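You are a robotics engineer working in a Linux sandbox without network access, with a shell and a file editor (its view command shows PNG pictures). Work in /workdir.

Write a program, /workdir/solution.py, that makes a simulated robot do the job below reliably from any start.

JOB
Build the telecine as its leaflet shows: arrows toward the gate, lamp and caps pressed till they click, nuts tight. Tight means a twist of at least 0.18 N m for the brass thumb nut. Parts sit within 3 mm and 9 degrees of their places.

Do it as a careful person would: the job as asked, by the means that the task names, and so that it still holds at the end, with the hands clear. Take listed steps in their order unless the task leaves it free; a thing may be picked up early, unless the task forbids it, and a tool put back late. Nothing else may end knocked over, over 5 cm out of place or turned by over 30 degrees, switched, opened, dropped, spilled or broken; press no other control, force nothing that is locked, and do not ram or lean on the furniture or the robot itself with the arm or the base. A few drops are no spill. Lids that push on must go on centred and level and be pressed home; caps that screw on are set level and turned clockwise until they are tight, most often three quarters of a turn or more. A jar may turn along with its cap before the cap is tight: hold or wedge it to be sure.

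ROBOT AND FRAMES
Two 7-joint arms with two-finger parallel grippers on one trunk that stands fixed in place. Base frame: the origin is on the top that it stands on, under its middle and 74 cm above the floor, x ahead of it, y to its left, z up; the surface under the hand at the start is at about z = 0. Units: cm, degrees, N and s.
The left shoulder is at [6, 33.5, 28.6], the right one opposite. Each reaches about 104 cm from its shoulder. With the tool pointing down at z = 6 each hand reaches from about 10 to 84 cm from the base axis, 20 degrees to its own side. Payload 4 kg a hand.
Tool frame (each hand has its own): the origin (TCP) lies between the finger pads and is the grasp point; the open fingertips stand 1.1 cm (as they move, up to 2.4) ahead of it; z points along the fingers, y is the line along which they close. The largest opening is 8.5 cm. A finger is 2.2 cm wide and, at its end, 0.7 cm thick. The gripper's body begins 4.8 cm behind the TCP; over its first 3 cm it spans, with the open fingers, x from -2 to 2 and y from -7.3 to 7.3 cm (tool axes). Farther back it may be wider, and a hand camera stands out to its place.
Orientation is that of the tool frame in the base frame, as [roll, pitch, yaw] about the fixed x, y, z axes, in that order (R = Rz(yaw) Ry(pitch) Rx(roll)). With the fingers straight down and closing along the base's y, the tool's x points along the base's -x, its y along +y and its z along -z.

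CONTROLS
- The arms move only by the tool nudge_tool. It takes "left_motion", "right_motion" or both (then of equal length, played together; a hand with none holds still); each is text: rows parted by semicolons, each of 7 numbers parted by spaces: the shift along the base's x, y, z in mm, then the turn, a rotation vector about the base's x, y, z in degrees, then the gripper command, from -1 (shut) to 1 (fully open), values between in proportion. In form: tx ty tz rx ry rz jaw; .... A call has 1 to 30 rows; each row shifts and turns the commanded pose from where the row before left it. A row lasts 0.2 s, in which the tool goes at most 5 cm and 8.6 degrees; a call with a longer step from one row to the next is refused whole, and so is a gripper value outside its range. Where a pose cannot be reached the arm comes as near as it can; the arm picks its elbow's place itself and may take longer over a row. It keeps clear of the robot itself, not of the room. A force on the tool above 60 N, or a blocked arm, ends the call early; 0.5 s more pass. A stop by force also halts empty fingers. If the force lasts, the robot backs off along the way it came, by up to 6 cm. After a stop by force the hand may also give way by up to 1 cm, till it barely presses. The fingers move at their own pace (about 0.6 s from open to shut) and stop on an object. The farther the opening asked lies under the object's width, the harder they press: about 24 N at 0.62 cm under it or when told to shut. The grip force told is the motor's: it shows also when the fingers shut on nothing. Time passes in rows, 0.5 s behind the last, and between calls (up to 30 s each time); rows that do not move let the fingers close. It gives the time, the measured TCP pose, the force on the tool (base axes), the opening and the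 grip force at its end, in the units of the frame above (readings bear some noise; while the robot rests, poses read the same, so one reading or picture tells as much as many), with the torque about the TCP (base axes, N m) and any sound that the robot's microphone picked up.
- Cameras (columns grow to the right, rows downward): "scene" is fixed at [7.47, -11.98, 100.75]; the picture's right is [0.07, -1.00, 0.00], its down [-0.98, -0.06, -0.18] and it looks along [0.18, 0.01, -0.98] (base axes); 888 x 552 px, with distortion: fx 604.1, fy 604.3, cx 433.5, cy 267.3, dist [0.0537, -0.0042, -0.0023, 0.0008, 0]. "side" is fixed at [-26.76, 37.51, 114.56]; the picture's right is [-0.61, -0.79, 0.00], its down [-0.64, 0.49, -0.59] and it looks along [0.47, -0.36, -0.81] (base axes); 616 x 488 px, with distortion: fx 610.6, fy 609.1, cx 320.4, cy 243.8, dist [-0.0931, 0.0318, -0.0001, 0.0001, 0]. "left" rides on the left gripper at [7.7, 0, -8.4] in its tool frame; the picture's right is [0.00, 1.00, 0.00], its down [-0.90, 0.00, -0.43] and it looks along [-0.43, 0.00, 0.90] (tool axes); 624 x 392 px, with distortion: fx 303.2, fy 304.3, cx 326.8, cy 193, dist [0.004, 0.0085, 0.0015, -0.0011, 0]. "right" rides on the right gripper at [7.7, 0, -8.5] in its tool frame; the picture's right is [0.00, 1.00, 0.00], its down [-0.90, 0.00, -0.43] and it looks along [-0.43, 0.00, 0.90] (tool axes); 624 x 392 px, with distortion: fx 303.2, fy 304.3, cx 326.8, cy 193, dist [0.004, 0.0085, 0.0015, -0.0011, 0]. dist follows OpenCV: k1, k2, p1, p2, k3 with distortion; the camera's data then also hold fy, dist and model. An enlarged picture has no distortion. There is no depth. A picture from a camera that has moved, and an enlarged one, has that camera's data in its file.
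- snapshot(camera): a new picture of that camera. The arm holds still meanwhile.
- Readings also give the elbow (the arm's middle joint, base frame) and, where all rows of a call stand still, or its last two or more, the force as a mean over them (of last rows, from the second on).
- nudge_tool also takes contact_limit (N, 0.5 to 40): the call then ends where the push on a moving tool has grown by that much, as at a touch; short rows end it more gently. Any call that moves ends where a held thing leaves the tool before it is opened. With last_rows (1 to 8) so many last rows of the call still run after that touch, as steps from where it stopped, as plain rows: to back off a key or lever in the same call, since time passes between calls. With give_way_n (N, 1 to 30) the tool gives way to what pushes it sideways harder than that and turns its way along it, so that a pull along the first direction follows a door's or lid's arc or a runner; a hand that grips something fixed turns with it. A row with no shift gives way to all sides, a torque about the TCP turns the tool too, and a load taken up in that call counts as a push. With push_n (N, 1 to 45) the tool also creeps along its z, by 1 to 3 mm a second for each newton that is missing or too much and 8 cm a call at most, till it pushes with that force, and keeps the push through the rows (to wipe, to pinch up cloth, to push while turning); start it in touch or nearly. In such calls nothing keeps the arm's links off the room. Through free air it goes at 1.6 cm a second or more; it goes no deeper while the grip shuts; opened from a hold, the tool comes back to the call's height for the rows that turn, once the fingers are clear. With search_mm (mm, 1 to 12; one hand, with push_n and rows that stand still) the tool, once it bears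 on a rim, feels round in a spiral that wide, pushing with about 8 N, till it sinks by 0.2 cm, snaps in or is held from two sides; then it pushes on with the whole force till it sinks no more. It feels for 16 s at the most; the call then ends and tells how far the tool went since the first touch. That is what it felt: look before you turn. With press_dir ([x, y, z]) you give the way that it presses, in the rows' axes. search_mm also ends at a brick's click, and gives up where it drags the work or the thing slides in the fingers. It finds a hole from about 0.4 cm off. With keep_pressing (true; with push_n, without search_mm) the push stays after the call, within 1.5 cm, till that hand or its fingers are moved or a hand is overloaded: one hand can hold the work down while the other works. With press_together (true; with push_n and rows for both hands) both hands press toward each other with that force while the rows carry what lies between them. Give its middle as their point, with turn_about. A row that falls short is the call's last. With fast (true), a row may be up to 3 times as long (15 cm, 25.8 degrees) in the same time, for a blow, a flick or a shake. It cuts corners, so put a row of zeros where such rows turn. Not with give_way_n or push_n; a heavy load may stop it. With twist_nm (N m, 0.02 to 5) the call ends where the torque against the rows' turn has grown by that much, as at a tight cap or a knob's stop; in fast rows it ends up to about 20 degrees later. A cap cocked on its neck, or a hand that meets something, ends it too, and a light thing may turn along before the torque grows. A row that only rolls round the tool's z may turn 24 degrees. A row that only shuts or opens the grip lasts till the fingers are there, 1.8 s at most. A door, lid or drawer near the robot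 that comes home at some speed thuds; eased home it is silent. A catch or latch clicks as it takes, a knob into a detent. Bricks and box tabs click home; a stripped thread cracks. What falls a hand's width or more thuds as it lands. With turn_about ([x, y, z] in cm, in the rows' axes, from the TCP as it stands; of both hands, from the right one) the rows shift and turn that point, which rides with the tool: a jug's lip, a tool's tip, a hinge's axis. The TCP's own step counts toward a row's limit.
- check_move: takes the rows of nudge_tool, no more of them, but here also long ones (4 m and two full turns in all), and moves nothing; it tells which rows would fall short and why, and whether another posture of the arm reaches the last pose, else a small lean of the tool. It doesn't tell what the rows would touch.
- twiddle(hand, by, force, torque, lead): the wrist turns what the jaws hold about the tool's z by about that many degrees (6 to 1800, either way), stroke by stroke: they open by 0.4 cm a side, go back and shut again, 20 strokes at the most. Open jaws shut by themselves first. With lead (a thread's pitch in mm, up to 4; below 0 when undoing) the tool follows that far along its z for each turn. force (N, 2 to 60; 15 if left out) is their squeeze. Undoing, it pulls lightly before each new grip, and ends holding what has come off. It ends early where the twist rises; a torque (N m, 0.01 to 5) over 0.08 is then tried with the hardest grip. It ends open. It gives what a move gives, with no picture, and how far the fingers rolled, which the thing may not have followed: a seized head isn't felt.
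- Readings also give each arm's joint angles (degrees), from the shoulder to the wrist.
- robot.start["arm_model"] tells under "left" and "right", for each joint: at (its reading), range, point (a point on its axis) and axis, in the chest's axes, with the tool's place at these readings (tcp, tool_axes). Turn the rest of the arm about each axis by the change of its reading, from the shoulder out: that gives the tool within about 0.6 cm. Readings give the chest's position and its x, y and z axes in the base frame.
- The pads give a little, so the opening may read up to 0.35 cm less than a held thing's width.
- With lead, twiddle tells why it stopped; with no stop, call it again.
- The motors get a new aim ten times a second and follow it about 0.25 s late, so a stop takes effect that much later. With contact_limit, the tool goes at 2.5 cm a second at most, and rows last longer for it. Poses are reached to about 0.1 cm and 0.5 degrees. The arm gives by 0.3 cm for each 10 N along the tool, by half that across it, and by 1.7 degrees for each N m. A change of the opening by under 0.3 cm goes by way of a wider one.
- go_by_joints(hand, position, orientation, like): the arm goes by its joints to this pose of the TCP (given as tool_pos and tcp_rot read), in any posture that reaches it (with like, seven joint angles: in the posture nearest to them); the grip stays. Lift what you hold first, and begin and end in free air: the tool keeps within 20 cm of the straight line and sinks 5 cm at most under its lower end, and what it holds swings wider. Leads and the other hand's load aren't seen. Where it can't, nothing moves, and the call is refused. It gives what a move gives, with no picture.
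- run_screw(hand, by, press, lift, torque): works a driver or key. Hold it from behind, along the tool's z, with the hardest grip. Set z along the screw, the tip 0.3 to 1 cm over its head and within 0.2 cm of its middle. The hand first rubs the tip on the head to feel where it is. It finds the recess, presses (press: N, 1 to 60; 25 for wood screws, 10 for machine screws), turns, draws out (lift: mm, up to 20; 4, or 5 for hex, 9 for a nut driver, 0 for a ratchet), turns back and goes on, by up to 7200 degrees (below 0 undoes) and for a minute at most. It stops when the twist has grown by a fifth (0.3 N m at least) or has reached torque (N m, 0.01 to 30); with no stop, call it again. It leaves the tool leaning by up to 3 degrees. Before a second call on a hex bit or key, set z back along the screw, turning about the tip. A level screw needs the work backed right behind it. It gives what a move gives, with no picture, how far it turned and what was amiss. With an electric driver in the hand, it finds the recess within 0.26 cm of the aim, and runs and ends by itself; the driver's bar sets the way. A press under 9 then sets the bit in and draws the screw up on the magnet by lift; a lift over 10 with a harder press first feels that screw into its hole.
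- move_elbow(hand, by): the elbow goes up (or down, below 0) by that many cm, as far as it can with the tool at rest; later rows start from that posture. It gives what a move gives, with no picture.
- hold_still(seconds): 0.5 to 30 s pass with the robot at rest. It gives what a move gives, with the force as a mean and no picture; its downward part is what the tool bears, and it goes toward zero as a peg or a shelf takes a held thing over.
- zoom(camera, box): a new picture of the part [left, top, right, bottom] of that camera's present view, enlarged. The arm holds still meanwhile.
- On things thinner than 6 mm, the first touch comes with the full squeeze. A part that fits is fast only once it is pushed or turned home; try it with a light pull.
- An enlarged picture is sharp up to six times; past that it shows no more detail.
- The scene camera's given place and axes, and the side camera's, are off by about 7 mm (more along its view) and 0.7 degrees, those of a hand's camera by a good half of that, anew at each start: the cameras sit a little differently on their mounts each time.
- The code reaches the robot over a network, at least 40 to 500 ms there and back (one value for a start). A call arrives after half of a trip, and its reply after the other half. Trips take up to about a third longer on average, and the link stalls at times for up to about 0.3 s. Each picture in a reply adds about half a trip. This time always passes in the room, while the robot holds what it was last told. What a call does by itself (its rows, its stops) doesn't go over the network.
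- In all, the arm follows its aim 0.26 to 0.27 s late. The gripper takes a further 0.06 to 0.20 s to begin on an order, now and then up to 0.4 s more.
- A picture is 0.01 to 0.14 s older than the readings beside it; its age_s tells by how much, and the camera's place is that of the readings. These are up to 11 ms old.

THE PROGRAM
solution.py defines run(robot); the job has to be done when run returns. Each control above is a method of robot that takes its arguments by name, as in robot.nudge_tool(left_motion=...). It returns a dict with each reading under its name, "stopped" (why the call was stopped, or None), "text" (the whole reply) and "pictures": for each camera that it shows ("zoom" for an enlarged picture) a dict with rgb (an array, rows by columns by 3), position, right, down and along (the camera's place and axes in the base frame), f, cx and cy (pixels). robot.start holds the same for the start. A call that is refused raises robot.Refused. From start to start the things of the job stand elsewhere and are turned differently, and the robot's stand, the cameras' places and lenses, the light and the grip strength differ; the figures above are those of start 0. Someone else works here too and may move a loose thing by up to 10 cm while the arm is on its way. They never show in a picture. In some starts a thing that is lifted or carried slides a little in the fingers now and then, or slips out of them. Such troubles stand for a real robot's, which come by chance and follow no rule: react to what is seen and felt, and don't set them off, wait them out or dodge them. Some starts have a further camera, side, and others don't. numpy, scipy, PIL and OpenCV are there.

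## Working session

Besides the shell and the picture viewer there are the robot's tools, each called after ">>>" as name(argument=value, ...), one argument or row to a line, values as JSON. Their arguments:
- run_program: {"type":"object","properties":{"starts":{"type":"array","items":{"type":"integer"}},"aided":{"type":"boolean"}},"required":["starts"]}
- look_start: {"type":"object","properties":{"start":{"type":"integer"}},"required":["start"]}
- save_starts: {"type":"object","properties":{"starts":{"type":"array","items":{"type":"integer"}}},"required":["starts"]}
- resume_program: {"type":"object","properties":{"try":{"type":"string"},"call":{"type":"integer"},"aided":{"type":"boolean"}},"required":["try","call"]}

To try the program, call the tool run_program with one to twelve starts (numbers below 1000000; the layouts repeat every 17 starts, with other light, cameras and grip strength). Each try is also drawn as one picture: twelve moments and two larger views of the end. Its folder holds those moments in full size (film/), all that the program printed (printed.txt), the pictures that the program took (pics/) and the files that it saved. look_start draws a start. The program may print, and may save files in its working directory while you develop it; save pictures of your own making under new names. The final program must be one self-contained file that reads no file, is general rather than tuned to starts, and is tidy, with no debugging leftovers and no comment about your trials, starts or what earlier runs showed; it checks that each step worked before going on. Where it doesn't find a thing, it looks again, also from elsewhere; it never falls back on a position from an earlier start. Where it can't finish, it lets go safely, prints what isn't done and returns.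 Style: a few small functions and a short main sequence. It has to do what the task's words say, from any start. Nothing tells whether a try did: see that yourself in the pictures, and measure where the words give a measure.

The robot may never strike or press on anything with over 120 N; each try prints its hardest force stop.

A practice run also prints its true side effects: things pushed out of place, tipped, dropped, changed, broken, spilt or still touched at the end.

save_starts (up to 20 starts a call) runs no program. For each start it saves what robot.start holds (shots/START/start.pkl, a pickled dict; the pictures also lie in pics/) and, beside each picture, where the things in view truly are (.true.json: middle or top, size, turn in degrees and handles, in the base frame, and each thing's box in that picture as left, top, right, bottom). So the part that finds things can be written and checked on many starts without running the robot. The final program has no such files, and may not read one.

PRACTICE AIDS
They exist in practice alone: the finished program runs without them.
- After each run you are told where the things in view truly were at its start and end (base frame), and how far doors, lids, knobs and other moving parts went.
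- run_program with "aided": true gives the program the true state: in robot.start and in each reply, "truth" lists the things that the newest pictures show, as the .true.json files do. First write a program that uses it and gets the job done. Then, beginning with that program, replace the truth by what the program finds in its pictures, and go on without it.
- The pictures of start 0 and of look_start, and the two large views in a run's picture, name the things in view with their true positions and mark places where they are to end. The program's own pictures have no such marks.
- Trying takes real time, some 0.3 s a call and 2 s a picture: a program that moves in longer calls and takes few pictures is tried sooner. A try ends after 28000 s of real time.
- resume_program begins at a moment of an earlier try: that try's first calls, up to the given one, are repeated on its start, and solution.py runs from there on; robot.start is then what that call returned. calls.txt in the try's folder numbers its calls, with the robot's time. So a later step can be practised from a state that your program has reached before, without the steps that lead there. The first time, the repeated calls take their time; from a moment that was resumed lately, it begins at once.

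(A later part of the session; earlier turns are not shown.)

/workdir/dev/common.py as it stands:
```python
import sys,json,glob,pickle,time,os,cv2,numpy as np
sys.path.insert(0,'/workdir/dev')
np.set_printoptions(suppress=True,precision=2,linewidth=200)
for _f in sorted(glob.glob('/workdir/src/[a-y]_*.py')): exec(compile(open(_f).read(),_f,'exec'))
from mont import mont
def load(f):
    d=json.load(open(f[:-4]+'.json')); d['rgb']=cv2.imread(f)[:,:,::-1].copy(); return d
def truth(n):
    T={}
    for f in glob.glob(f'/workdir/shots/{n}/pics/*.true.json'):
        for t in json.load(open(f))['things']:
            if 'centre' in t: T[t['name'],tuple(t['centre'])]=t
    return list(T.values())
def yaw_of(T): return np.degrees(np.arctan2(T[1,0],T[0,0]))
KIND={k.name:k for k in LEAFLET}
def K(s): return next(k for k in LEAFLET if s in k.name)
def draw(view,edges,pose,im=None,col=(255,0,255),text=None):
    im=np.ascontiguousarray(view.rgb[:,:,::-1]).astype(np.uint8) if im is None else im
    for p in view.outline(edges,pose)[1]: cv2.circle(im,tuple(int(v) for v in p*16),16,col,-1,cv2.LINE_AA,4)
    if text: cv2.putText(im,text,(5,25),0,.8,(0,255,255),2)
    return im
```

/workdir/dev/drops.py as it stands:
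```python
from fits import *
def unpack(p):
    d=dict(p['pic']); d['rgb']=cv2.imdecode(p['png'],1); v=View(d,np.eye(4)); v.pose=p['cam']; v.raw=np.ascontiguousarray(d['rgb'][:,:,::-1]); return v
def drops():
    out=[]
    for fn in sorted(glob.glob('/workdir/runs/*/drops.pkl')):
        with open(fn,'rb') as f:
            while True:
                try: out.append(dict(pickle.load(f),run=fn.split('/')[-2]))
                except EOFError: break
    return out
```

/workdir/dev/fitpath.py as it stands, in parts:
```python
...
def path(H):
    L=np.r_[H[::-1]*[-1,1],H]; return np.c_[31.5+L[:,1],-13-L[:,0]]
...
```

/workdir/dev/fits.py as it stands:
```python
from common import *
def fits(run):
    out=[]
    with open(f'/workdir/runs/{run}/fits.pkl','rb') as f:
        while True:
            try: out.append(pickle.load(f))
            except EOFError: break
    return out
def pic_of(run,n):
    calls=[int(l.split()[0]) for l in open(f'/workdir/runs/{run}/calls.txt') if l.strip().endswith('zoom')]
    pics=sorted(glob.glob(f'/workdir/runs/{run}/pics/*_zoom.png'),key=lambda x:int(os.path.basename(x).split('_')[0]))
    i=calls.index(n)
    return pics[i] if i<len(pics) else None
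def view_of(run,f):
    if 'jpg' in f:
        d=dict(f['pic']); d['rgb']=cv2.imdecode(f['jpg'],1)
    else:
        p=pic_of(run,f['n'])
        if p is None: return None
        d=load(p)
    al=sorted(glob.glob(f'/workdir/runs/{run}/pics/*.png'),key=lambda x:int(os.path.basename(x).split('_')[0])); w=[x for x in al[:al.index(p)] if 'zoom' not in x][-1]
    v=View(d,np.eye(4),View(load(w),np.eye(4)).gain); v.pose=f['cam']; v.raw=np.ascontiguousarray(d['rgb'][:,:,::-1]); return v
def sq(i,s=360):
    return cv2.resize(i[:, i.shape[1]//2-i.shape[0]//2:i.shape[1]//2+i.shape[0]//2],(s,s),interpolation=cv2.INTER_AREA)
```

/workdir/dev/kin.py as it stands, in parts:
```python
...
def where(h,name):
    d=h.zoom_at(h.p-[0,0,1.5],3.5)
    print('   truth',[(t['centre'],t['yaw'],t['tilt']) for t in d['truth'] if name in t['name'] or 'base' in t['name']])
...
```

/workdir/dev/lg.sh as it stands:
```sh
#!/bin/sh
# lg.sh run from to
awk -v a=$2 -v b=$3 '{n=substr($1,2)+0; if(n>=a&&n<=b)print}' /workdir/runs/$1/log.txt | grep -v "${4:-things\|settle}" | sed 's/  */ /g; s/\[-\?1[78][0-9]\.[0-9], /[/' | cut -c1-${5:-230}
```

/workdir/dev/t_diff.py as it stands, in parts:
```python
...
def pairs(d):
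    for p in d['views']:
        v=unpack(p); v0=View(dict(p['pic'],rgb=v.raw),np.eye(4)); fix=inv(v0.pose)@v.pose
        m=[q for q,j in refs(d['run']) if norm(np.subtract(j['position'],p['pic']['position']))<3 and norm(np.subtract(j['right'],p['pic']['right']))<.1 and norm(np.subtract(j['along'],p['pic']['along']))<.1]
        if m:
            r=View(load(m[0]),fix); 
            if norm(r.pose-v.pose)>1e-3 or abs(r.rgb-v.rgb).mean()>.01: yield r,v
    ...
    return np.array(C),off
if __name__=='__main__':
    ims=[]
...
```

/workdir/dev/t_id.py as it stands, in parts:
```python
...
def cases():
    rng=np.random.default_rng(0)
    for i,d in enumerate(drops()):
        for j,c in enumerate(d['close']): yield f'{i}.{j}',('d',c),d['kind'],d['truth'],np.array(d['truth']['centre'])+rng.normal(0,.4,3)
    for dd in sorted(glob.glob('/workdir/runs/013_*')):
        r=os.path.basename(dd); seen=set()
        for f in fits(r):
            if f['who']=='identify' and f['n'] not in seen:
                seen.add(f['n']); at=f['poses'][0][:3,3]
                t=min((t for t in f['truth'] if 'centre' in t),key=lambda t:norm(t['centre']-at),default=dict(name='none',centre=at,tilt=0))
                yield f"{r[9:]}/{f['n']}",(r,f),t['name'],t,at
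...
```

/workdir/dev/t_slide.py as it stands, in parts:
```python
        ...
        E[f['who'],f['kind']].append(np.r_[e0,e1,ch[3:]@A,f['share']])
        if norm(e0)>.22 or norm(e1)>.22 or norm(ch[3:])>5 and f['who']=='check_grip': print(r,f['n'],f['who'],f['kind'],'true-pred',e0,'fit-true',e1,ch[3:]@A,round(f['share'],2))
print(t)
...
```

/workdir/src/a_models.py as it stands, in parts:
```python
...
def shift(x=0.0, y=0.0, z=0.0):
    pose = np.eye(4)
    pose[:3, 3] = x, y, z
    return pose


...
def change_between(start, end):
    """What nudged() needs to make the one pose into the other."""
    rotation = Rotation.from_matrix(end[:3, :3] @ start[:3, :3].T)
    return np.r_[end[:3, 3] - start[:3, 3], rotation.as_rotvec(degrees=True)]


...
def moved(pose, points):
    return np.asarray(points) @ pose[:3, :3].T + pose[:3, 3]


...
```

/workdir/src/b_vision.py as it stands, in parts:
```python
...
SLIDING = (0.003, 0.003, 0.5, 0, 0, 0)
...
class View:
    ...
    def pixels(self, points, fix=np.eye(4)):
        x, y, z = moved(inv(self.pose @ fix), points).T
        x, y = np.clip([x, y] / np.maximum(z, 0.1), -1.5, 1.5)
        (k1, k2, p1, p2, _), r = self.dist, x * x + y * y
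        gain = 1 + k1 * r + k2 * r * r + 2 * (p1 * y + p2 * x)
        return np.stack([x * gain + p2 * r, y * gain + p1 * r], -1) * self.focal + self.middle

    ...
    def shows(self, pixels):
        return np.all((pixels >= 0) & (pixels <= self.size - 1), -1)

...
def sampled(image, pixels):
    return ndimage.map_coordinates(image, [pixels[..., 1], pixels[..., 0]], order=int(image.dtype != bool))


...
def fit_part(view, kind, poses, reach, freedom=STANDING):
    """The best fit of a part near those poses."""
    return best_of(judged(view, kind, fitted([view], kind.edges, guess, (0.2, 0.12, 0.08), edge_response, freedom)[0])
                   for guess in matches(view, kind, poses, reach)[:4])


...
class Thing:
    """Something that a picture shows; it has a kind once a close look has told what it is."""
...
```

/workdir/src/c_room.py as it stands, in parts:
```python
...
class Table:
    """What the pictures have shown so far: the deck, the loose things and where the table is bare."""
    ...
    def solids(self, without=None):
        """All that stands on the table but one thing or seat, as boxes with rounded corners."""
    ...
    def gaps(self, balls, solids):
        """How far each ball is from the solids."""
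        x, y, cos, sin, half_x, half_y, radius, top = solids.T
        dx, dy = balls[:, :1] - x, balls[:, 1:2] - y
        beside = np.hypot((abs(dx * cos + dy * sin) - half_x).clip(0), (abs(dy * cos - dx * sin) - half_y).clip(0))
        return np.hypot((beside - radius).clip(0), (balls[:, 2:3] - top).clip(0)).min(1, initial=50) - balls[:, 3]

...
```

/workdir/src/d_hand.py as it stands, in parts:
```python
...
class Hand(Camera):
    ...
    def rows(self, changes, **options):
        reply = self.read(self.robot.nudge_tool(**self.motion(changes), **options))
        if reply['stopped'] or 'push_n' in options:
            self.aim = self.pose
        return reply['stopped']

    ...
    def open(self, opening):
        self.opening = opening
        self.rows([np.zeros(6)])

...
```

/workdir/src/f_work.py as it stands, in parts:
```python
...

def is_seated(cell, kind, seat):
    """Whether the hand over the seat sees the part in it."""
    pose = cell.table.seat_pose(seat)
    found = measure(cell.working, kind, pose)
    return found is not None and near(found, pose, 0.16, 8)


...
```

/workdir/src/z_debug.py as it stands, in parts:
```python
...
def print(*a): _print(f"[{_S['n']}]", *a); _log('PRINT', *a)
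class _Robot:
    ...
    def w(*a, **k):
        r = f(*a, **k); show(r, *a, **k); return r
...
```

View /workdir/view/a.png

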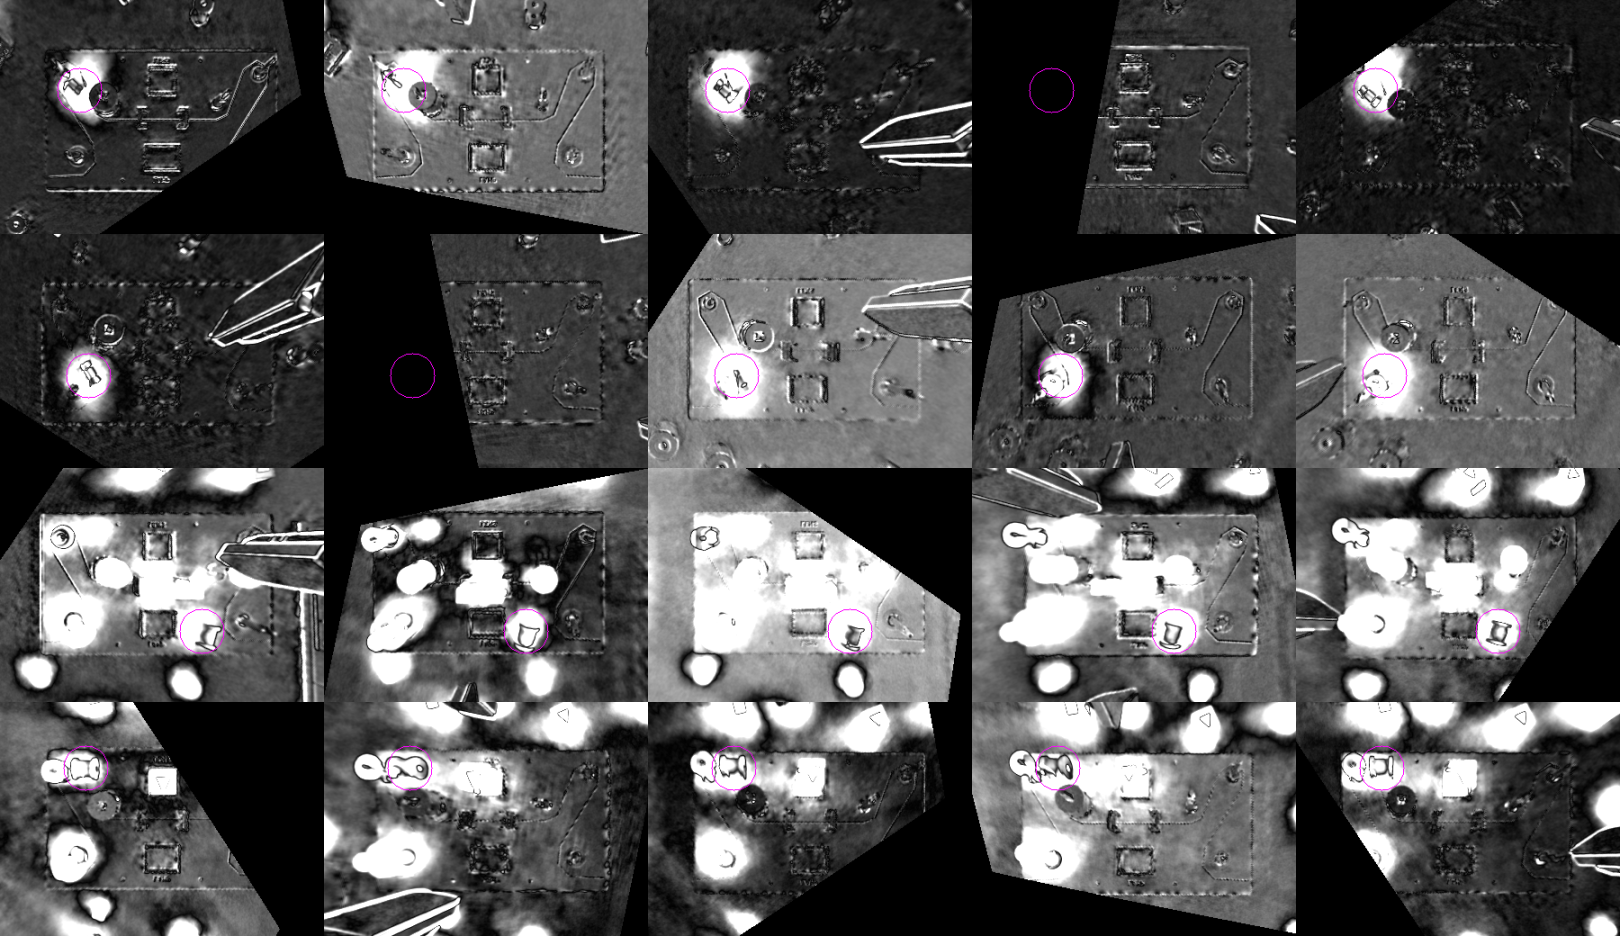

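```bash
cd /workdir/dev && cat > t_diff2.py <<'E'
from t_diff import *
G=np.stack(np.meshgrid(np.arange(-13.5,13.6,.25),np.arange(-8.25,8.3,.25),[5.2]),-1)[:,:,0]
ims=[]; prev={}
for i,d in enumerate(D):
    t=d['truth']; P=moved(d['deck'],G.reshape(-1,3)); C=[]
    for r,v in pairs(d):
        a,b=(np.stack([sampled(np.log(c+40),w.pixels(P)) for c in cv2.split(w.rgb)],-1) for w in (r,v))
        ok=r.shows(r.pixels(P))&v.shows(v.pixels(P))
        c=norm(b-a-np.median((b-a)[ok],0),axis=1); C.append(np.where(ok,c,np.nan))
    tb=Table(); tb.deck=d['deck']; tb.seated=[(KIND[k],s) for k,s in d['seated']]
    for q in prev.get(d['run'],[]): tb.things.append(Thing('x',shift(*q['centre']),3,max(q['size'][:2])+.5))
    if t['centre'][2]>4: prev.setdefault(d['run'],[]).append(t)
    if not C: print(i,'no refs'); continue
    S=tb.solids(); S=S[(S[:,4:7].max(1)>.5)]
    free=tb.gaps(np.c_[P,0*P[:,0]],S)>.3
    out=[]
    for m in (np.nanmin(C,0),np.nanmedian(C,0)):
        s=ndimage.gaussian_filter((np.nan_to_num(m).clip(0,.6)*free).reshape(G.shape[:2]),3,mode='constant').ravel()
        e=norm(P[:,:2]-t['centre'][:2],axis=1)
        out+=[e[s.argmax()],s.max(),s[e>4].max()]
    print(i,d['kind'][:7],t['centre'][2],t['tilt'],len(C),np.array(out)) if t['centre'][2]>4 else ims.append(out[1::3])
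print('absent',np.percentile(ims,[50,90,100],axis=0))
E
python3 t_diff2.py 2>/dev/null
```

```text
2 red fil 6.0 45 5 [1.75 0.57 0.32 0.64 0.6  0.38]
6 black r 5.0 180 5 [0.48 0.33 0.04 0.17 0.46 0.31]
7 white g 5.4 0 5 [0.44 0.23 0.11 0.44 0.39 0.31]
12 black r 5.0 0 5 [0.22 0.44 0.32 0.47 0.51 0.39]
13 white g 5.3 90 5 [8.36 0.24 0.24 1.18 0.39 0.34]
14 steel s 5.4 180 5 [2.6  0.27 0.17 1.34 0.41 0.28]
15 brass t 4.9 0 5 [0.28 0.43 0.26 0.23 0.53 0.34]
25 white g 5.3 90 5 [1.42 0.22 0.19 1.14 0.36 0.29]
26 steel s 5.9 21 5 [6.7  0.19 0.19 1.33 0.39 0.24]
36 steel s 5.8 90 5 [2.23 0.33 0.19 1.91 0.46 0.23]
37 brass t 4.9 180 5 [0.48 0.43 0.26 0.72 0.49 0.38]
41 steel s 5.7 90 5 [1.58 0.28 0.13 1.14 0.46 0.15]
42 brass t 5.7 20 5 [0.05 0.51 0.2  0.05 0.55 0.38]
44 green l 5.5 90 5 [0.78 0.59 0.3  0.55 0.6  0.38]
46 orange  5.4 0 5 [1.41 0.49 0.4  1.36 0.57 0.44]
52 green l 5.8 0 5 [1.97 0.52 0.36 0.79 0.59 0.41]
54 orange  5.4 180 5 [1.72 0.49 0.36 1.26 0.56 0.47]
absent [[0.23 0.32]
 [0.48 0.58]
 [0.59 0.6 ]]
```

```bash
cd /workdir/dev && cat > t_meas.py <<'E'
from fits import *
from multiprocessing import Pool
import collections
def one(r):
    out=[]
    for f in fits(r):
        T=[t for t in (f.get('truth') or []) if t['name']==f['kind'] and 'centre' in t]
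        if not T or f['who']=='identify': continue
        v=view_of(r,f)
        if v is None: continue
        k=KIND[f['kind']]; P=f['poses'][0]
        t=min(T,key=lambda t:norm(t['centre']-P[:3,3])); c=np.array(t['centre'])
        if f['who']=='check_grip': F=fit_part(v,k,[shift(z=-s)@P for s in (0,.3,.6,.9)],0,SLIDING)
        elif f['who']=='is_seated': P=P.copy(); P[2,3]=c[2]; F=fit_part(v,k,[P],0)
        else: F=fit_part(v,k,[P],1)
        out.append((r,f['n'],f['who'],k.name,np.r_[F.merit,F.share,norm((c-P[:3,3])[:2]),c[2]-P[2,3],norm((F.pose[:3,3]-c)[:2]),F.pose[2,3]-c[2],change_between(P,F.pose)[5]]))
    return out
if __name__=='__main__':
    R=sum(Pool(2).map(one,[os.path.basename(d) for d in sorted(glob.glob('/workdir/runs/013_*'))],1),[]); pickle.dump(R,open('/tmp/meas.pkl','wb'))
    E=collections.defaultdict(list)
    for r,n,w,k,a in R:
        if a[2]<.6: E[w,k].append(a)
        if a[1]<.55 or a[4]>.22 or abs(a[5])>.2: print(r[9:],n,w[:5],k[:6],a)
    for k in sorted(E): A=np.array(E[k]); print(k[0][:5],k[1][:6],len(A),'share',np.percentile(A[:,1],[0,10,50]),'dxy',np.percentile(A[:,4],[50,100]),'dz',np.percentile(A[:,5],[0,50,100]),'yaw %.1f'%abs(A[:,6]).max())
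E
time python3 t_meas.py
```

```text
10 40 check steel  [ 3.48  0.64  0.37 -0.21  0.37  0.28  0.  ]
14 200 check brass  [13.78  0.97  0.45 -0.3   0.45  0.31  0.  ]
15 313 check green  [21.6   0.96  0.03  0.01  0.03 -0.21  0.  ]
3 142 pick_ steel  [ -inf  0.   35.09  4.2  35.58 -4.2  -3.94]
3 228 pick_ steel  [ -inf  0.   35.1   4.2  35.55 -4.2   1.59]
3 269 pick_ steel  [ -inf  0.   35.04  4.2  35.56 -4.2  -5.18]
3 310 pick_ steel  [ -inf  0.   35.1   4.2  35.55 -4.2  -3.68]
3 345 pick_ steel  [ -inf  0.   35.02  4.2  35.55 -4.2  -2.87]
3 387 pick_ steel  [ -inf  0.   35.36  4.2  35.53 -4.2  -5.05]
3 423 pick_ steel  [ -inf  0.   35.03  4.2  34.82 -4.2  -3.28]
4 71 check steel  [12.23  0.79  0.14 -0.03  0.14 -0.23  0.  ]
4 628 check white  [-4.33  0.47  0.09  0.01  0.09  0.02  0.  ]
7 282 check red fi [-1.75  0.53  0.05  0.01  0.05 -0.09  0.  ]
8 71 pick_ steel  [11.81  0.8   0.22  0.    0.22 -0.   -0.06]
8 79 check steel  [-2.68  0.55  0.14  0.01  0.14  0.11  0.  ]
8 225 check red fi [ 4.09  0.69  0.16  0.03  0.16 -0.25  0.  ]
8 228 check red fi [12.08  0.93  0.23 -0.01  0.23 -0.05  0.  ]
8 399 check black  [ 6.16  0.83  0.28 -0.04  0.28  0.16  0.  ]
8 402 check black  [ 6.23  0.86  0.28 -0.02  0.28  0.16  0.  ]
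8 512 check white  [-7.39  0.41  0.17  0.05  0.17 -0.03  0.  ]
9 223 check brass  [ 8.01  0.79  0.05 -0.02  0.05  0.23  0.  ]
check black  40 share [0.61 0.75 0.84] dxy [0.1  0.28] dz [-0.13 -0.01  0.16] yaw 0.0
check blue l 20 share [0.65 0.71 0.79] dxy [0.07 0.1 ] dz [-0.16 -0.02  0.12] yaw 0.0
check brass  44 share [0.68 0.82 0.96] dxy [0.07 0.45] dz [-0.1   0.01  0.31] yaw 0.0
check green  24 share [0.78 0.94 0.97] dxy [0.05 0.16] dz [-0.21 -0.01  0.18] yaw 0.0
check orange 40 share [0.8  0.89 0.94] dxy [0.05 0.17] dz [-0.11 -0.    0.11] yaw 0.0
check red fi 22 share [0.53 0.74 0.93] dxy [0.1  0.23] dz [-0.25 -0.01  0.17] yaw 0.0
check steel  46 share [0.55 0.73 0.84] dxy [0.06 0.37] dz [-0.23 -0.04  0.28] yaw 0.0
check white  40 share [0.41 0.63 0.82] dxy [0.06 0.19] dz [-0.12  0.01  0.11] yaw 0.0
is_se black  20 share [0.92 0.93 0.95] dxy [0.07 0.2 ] dz [-0.  0.  0.] yaw 1.9
is_se blue l 10 share [0.74 0.75 0.8 ] dxy [0.06 0.14] dz [0. 0. 0.] yaw 0.6
is_se brass  22 share [0.95 0.96 0.97] dxy [0.07 0.18] dz [-0.  0.  0.] yaw 6.2
is_se green  11 share [0.95 0.96 0.97] dxy [0.04 0.11] dz [0. 0. 0.] yaw 0.6
is_se orange 20 share [0.94 0.94 0.95] dxy [0.07 0.19] dz [-0. -0. -0.] yaw 1.4
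is_se red fi 11 share [0.89 0.9  0.91] dxy [0.08 0.16] dz [-0. -0. -0.] yaw 1.2
is_se steel  23 share [0.62 0.69 0.8 ] dxy [0.06 0.17] dz [-0. -0.  0.] yaw 1.8
is_se white  20 share [0.7  0.76 0.81] dxy [0.08 0.15] dz [-0. -0.  0.] yaw 0.9
pick_ black  22 share [0.87 0.89 0.91] dxy [0.07 0.16] dz [-0.  0.  0.] yaw 8.8
pick_ blue l 11 share [0.77 0.77 0.82] dxy [0.08 0.13] dz [0. 0. 0.] yaw 1.3
pick_ brass  23 share [0.95 0.96 0.97] dxy [0.09 0.2 ] dz [-0. -0.  0.] yaw 9.6
pick_ green  12 share [0.97 0.98 0.98] dxy [0.06 0.15] dz [-0.  0.  0.] yaw 0.7
pick_ orange 21 share [0.96 0.97 0.99] dxy [0.08 0.2 ] dz [-0. -0. -0.] yaw 1.5
pick_ red fi 11 share [0.94 0.95 0.96] dxy [0.09 0.18] dz [0. 0. 0.] yaw 1.3
pick_ steel  30 share [0.65 0.78 0.9 ] dxy [0.06 0.22] dz [-0.1 -0.   0. ] yaw 0.6
pick_ white  21 share [0.73 0.81 0.88] dxy [0.07 0.21] dz [-0. -0.  0.] yaw 1.7
real	1m40.438s
user	2m39.685s
sys	0m2.794s
```

```bash
cd /workdir/dev && cat > tmp.py <<'E'
from fits import *
for d in sorted(glob.glob('/workdir/runs/013_*')):
    r=os.path.basename(d); F=[f for f in fits(r) if f['who']=='check_grip']; rows=[]
    for f in F:
        T=[t for t in (f.get('truth') or []) if t['name']==f['kind'] and 'centre' in t]
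        if not T: continue
        P=f['poses'][0]; t=min(T,key=lambda t:norm(t['centre']-P[:3,3])); A=f['k']['axes']
        rows.append((f['n'],f['kind'][:6],(t['centre']-P[:3,3])@A,t['tilt'],round(P[2,3],1)))
    for i,x in enumerate(rows):
        if any(norm(y[2])>.25 and abs(y[0]-x[0])<5 for y in rows): print(r[9:],*x)
E
python3 tmp.py; ./lg.sh 013_start14 192 215
```

```text
10 37 steel  [0.01 0.05 0.3 ] 0 13.5
10 40 steel  [-0.35  0.02  0.24] 4 10.5
14 197 brass  [ 0.01 -0.04  0.34] 1 12.9
14 200 brass  [-0.4   0.01  0.37] 0 10.0
15 357 blue l [0.05 0.05 0.4 ] 0 13.2
15 360 blue l [-0.   -0.06  0.3 ] 12 7.6
4 332 green  [-0.12  0.03  0.23] 0 12.8
4 335 green  [-0.09  0.02  0.23] 1 7.8
8 399 black  [-0.28 -0.    0.04] 0 13.0
8 402 black  [-0.28  0.04  0.02] 0 9.7
[192 446] . l pick_up/move [30.72, 25.88, 15.09] [10.0, -7.1] F [0.1, 0.3, -0.3] w 2.54 21.2 
[193 449] . l swing/swing [24.2, -13.38, 14.99] [10.2, -46.3] F [-1.2, -0.6, -1.2] w 2.54 20.5 q[ 66. 41. -1. 78. -3. 71. -19.]
[195 449] deck 1 [25.55 -6.51 0. ] y-91.6 t0.0 0.65 
[197 449] fit check_grip brass thumb nut 0.91 [ 24.19 -13.33 12.91] y-31.4 t-1.1 up 1 d [ 0.38 -0.02 -0.04 0.06 -1.14 -0.03]
[198 452] . l insert/move [23.5, -12.64, 12.08] [9.1, -46.3] F [0.3, -0.2, -0.4] w 2.54 21.0 
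[200 452] fit check_grip brass thumb nut 0.92 [ 23.47 -12.65 9.98] y-31.4 t1.0 up 1 d [-0.01 0.06 0.02 0.04 0.99 -0.08]
[201 453] . l insert/move [23.41, -12.71, 11.33] [9.2, -46.3] F [-0.3, 0.0, -0.7] w 2.54 20.5 
[203 457] . l insert/push [23.54, -12.8, 11.17] [9.1, -46.3] F [-0.5, 2.0, 5.4] w 2.54 20.8 
[204 463] . l insert/push [23.86, -12.91, 10.56] [8.9, -46.5] F [-0.2, 0.2, -0.3] w 2.54 20.8 q[ 66. 42. -1. 84. -3. 62. -19.] the left tool went since the first touch: [0.32, -0.12, -0.62] stopped in row 4 (left hand): it sank an
[205 466] . l insert/push [23.86, -12.92, 10.56] [8.9, -46.5] F [-0.6, 1.0, 6.7] w 2.54 20.4 
[206 472] . l insert/wiggle [23.89, -12.98, 10.39] [8.6, -46.6] F [-0.4, 0.7, 7.6] w 2.54 20.6 
[207 473] . l let_go/open [23.9, -12.97, 10.38] [8.7, -46.6] F [-0.1, -0.1, -0.6] w 3.35 0.0 
[208 474] . l let_go/move [23.99, -12.86, 12.67] [8.9, -46.6] F [0.4, 0.0, 0.4] w 3.35 0.0 
[209 475] . l let_go/move [24.09, -12.99, 14.79] [8.9, -46.6] F [-0.6, -0.1, -0.3] w 3.35 0.1 
[210 477] . l swing/swing [23.59, -12.76, 15.02] [0.1, -45.0] F [0.3, 0.8, -0.8] w 3.35 0.1 q[ 69. 33. -0. 91. -0. 56. -24.]
[212 478] . l tighten/open [23.6, -12.77, 15.01] [0.1, -45.0] F [0.3, -0.5, 0.5] w 3.66 0.0 
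[213 480] . l tighten/move [23.35, -12.76, 10.21] [0.2, -45.0] F [-0.2, -0.4, -0.2] w 3.66 0.1 
```

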